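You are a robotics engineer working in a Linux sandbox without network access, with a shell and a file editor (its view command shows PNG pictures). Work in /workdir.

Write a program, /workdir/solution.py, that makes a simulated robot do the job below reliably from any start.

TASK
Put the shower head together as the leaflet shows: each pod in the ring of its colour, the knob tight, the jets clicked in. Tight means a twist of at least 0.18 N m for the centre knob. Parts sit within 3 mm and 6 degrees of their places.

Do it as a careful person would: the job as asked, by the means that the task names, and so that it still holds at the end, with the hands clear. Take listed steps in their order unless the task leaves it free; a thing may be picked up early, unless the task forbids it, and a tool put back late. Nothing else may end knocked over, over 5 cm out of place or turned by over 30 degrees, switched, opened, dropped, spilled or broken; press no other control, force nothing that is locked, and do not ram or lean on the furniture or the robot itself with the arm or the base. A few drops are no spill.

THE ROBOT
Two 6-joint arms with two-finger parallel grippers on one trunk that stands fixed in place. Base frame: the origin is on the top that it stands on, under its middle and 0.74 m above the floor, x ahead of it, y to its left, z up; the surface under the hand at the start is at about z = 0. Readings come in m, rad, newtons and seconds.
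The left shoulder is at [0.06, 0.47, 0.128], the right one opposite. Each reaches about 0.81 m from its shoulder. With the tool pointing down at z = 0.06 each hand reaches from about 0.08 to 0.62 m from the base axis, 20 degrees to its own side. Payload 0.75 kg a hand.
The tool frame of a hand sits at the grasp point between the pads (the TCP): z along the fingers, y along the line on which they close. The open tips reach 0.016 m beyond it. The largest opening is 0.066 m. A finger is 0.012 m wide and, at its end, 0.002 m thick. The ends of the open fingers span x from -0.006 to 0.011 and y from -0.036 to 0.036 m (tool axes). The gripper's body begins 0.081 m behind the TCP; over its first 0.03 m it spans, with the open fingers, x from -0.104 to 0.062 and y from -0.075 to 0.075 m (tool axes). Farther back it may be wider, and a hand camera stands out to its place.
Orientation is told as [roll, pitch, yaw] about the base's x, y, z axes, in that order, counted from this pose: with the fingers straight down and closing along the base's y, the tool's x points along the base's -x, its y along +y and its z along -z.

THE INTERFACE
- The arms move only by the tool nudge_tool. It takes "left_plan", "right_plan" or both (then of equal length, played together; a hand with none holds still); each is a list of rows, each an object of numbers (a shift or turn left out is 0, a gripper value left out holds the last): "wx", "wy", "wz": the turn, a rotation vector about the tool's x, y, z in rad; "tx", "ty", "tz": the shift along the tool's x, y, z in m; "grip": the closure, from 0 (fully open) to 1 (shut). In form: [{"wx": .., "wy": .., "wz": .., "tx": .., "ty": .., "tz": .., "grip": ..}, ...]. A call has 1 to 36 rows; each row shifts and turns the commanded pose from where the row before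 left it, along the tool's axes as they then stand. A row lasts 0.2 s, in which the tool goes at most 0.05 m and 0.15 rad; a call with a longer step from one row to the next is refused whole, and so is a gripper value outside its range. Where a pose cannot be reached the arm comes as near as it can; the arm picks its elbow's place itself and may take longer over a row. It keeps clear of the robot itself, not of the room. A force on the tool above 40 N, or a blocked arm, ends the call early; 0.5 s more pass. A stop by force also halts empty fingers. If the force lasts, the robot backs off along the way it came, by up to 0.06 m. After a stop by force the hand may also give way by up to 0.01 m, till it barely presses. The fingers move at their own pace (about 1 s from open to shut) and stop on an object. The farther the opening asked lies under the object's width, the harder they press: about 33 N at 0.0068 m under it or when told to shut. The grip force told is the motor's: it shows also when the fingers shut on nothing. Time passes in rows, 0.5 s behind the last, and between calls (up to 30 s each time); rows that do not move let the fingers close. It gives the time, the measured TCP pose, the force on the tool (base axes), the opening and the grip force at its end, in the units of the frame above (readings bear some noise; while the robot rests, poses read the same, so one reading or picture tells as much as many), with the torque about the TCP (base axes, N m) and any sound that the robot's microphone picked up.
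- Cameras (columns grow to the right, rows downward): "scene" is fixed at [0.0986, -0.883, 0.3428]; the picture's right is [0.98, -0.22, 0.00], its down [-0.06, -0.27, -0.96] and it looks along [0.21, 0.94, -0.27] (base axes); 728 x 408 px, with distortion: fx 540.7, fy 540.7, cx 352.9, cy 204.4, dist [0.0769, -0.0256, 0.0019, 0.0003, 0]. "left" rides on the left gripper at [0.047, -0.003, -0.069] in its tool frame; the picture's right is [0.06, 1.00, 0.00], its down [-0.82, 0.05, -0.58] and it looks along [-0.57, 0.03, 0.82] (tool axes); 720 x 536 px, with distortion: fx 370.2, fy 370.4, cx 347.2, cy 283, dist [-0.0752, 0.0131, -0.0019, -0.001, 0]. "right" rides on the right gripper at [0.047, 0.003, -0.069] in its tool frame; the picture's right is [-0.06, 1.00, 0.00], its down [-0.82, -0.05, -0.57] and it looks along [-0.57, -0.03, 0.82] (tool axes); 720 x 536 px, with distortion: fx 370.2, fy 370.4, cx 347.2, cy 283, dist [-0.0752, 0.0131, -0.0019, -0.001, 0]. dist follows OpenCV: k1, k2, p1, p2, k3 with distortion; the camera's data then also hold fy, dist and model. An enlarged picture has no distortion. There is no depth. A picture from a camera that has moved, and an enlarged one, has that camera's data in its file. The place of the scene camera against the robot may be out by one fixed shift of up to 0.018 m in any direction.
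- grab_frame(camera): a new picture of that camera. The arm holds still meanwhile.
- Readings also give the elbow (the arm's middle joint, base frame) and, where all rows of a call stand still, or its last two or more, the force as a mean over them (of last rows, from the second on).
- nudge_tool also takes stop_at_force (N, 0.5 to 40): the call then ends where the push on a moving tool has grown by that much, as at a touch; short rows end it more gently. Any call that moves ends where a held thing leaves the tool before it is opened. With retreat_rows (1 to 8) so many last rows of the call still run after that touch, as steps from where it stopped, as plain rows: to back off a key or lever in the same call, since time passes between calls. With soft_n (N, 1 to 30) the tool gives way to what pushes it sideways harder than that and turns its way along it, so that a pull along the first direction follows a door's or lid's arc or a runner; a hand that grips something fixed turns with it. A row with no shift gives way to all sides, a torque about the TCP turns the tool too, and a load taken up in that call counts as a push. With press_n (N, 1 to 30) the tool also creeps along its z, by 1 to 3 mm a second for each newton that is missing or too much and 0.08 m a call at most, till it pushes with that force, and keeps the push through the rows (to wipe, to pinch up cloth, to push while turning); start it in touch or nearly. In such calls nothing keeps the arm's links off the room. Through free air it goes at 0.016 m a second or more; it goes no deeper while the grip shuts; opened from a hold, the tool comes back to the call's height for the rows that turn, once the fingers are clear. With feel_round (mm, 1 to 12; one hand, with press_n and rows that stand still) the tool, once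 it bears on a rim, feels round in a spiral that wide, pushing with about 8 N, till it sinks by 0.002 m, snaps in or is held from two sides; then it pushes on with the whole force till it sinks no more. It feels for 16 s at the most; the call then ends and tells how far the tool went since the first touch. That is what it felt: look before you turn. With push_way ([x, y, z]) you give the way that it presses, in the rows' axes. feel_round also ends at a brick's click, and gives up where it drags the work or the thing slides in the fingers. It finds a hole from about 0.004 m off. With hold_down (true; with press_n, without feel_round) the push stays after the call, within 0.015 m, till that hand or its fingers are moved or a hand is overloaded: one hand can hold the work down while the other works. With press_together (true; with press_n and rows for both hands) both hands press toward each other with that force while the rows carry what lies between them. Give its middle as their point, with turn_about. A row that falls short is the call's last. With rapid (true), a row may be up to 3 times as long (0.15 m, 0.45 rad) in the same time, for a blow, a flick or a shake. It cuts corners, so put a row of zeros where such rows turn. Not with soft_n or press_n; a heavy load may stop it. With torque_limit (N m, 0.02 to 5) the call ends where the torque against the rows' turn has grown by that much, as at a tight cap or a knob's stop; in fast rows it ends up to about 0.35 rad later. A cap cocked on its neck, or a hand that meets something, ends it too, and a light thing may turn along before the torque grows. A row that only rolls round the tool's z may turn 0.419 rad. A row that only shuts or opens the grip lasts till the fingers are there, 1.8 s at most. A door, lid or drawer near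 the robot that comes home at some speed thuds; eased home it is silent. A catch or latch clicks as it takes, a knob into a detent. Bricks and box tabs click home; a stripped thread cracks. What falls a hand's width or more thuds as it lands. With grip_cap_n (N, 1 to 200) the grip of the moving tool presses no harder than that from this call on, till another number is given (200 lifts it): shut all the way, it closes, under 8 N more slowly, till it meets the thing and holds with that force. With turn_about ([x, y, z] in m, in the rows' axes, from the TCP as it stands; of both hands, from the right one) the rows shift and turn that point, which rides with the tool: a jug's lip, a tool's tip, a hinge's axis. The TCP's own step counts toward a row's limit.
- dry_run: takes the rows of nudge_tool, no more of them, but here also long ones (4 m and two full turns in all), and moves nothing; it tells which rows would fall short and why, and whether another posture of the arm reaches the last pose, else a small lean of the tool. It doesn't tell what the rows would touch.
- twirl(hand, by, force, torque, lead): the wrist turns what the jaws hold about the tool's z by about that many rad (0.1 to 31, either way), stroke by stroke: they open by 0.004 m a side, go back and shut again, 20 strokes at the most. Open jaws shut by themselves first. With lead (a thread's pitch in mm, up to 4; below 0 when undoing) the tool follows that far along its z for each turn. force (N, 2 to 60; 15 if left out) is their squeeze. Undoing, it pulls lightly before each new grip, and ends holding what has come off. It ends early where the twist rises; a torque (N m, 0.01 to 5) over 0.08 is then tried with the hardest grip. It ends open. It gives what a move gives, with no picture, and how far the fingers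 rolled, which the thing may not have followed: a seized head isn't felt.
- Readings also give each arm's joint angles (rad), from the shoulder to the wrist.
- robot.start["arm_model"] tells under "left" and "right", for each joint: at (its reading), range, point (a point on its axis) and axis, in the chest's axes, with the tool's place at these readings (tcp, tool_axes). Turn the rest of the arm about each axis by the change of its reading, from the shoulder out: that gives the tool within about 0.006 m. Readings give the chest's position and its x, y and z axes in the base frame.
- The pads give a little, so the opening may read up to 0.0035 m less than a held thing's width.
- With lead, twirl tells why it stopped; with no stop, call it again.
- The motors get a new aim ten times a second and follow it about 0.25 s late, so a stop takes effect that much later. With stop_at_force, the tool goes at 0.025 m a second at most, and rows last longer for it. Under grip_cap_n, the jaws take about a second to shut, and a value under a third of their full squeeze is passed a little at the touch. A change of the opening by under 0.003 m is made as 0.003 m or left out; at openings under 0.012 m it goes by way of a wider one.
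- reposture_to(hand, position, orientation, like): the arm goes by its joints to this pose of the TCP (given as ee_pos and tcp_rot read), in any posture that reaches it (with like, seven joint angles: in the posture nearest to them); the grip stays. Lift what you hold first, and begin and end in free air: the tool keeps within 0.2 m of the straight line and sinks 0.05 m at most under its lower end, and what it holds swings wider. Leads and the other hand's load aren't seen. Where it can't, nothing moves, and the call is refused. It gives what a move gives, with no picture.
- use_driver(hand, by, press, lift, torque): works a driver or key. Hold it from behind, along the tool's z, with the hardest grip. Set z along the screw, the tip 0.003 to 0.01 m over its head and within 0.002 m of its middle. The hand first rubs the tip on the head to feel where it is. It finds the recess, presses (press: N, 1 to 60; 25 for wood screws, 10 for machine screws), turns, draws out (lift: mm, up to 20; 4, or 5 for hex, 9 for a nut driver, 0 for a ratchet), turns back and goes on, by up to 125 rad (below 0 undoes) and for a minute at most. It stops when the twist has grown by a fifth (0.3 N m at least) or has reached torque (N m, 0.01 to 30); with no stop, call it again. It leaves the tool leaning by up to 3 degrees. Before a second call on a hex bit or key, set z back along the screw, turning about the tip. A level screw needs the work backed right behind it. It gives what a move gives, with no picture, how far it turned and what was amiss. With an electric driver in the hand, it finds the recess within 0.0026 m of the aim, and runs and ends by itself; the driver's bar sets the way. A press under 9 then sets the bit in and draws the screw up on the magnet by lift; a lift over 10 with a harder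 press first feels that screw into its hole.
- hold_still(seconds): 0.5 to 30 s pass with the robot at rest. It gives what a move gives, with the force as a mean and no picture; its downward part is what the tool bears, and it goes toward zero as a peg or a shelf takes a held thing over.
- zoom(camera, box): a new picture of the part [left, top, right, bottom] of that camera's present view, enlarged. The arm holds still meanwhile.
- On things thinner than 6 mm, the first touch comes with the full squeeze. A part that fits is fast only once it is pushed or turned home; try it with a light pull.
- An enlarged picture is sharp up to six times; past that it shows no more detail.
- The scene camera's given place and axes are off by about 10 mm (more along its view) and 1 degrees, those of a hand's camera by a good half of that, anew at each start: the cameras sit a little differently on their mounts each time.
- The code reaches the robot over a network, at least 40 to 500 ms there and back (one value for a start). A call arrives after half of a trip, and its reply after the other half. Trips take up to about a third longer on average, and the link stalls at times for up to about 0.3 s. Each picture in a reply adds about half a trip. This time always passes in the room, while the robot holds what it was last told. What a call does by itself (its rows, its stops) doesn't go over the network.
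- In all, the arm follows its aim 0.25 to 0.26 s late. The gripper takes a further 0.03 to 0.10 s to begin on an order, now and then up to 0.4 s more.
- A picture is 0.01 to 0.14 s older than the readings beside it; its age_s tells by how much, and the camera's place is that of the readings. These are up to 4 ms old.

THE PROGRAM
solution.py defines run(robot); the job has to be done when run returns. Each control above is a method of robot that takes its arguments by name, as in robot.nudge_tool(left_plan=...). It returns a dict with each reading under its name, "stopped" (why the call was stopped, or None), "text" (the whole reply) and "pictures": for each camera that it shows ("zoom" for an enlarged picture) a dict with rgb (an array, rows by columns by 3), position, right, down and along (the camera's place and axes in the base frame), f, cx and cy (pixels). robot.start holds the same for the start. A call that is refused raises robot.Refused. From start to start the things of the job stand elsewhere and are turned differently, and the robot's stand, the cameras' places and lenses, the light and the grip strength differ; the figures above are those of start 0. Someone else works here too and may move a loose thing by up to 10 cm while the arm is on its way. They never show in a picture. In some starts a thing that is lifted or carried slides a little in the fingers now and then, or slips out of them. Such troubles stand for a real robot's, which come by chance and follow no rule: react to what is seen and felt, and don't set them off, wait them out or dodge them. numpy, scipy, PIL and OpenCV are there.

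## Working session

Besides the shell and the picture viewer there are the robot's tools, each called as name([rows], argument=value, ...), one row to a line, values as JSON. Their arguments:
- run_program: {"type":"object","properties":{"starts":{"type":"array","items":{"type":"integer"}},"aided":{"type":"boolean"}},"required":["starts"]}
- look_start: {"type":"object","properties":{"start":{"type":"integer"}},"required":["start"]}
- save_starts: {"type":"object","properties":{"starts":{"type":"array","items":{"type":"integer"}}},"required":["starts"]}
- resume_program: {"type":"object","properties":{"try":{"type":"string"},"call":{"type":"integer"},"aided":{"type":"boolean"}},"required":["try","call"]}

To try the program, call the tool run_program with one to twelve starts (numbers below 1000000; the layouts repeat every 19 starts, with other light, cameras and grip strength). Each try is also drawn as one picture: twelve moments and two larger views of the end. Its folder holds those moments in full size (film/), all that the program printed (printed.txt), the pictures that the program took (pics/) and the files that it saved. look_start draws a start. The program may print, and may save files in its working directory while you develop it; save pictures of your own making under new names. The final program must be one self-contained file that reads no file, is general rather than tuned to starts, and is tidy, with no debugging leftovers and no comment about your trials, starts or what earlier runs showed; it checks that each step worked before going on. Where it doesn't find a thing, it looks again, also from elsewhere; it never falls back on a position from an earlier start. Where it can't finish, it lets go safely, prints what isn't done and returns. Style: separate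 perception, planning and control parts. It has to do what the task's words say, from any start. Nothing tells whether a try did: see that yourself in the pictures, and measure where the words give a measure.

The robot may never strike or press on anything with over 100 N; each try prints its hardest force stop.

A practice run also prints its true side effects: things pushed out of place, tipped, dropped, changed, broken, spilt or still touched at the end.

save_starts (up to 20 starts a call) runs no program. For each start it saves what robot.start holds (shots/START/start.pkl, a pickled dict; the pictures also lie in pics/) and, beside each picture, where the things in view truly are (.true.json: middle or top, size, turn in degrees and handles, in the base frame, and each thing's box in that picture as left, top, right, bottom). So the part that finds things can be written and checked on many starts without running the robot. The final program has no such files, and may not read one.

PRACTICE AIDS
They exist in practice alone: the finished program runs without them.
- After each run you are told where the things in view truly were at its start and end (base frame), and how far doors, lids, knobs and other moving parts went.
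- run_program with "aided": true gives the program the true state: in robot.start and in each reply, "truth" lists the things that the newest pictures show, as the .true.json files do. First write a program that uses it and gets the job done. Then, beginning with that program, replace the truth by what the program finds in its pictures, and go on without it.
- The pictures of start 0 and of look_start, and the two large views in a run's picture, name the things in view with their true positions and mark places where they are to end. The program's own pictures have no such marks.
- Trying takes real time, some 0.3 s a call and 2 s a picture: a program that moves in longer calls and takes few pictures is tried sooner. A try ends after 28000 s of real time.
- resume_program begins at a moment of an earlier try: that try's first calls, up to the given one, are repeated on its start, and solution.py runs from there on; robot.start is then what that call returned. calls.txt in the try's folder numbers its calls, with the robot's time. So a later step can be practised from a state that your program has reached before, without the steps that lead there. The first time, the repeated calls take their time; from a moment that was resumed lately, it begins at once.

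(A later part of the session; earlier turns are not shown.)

View /workdir/v/b.jpg

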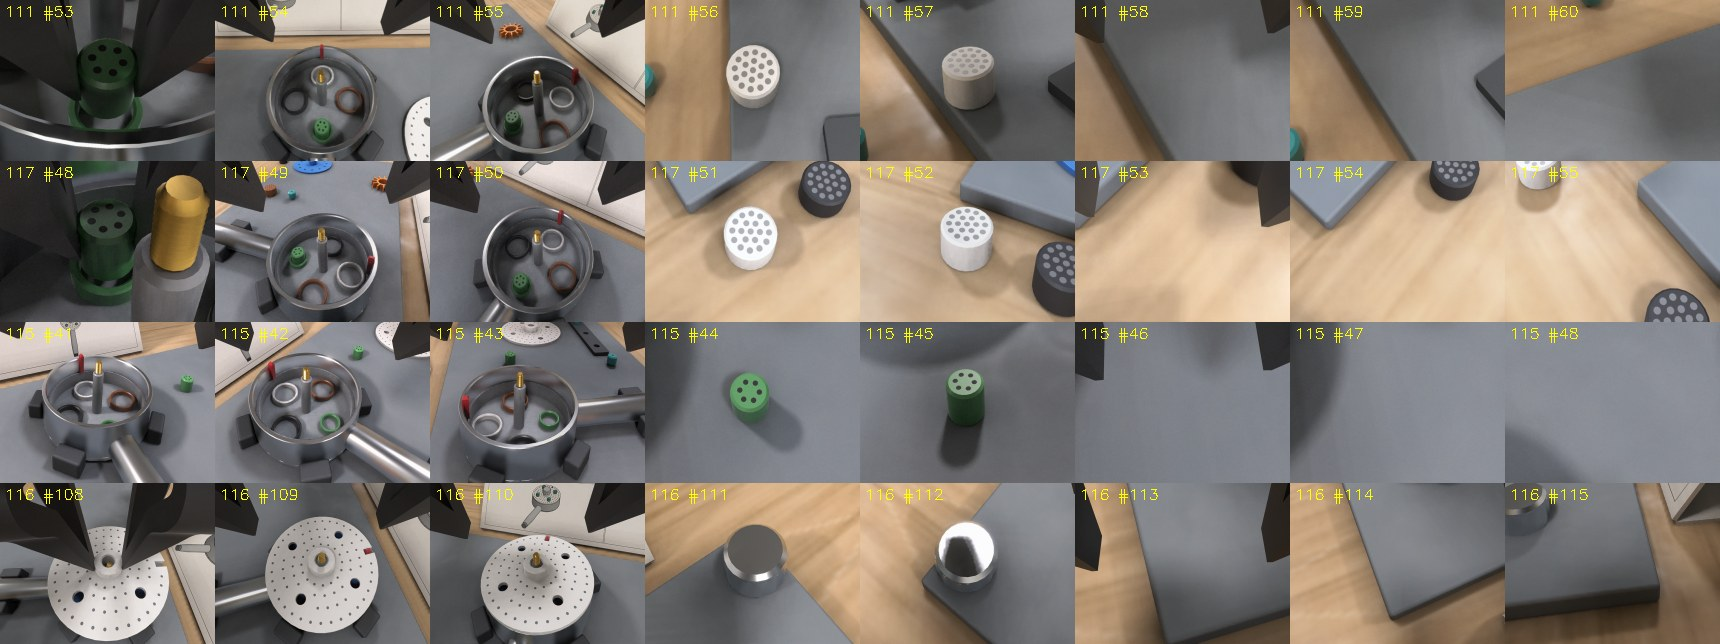

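View /workdir/v/c.jpg

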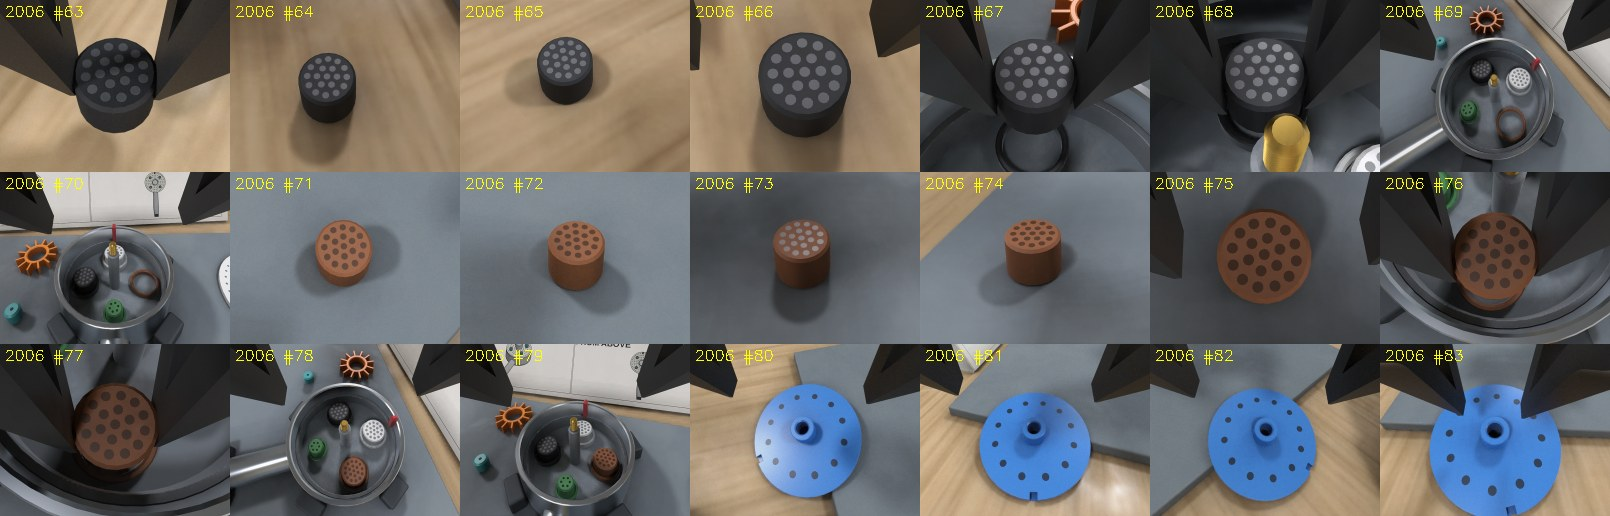

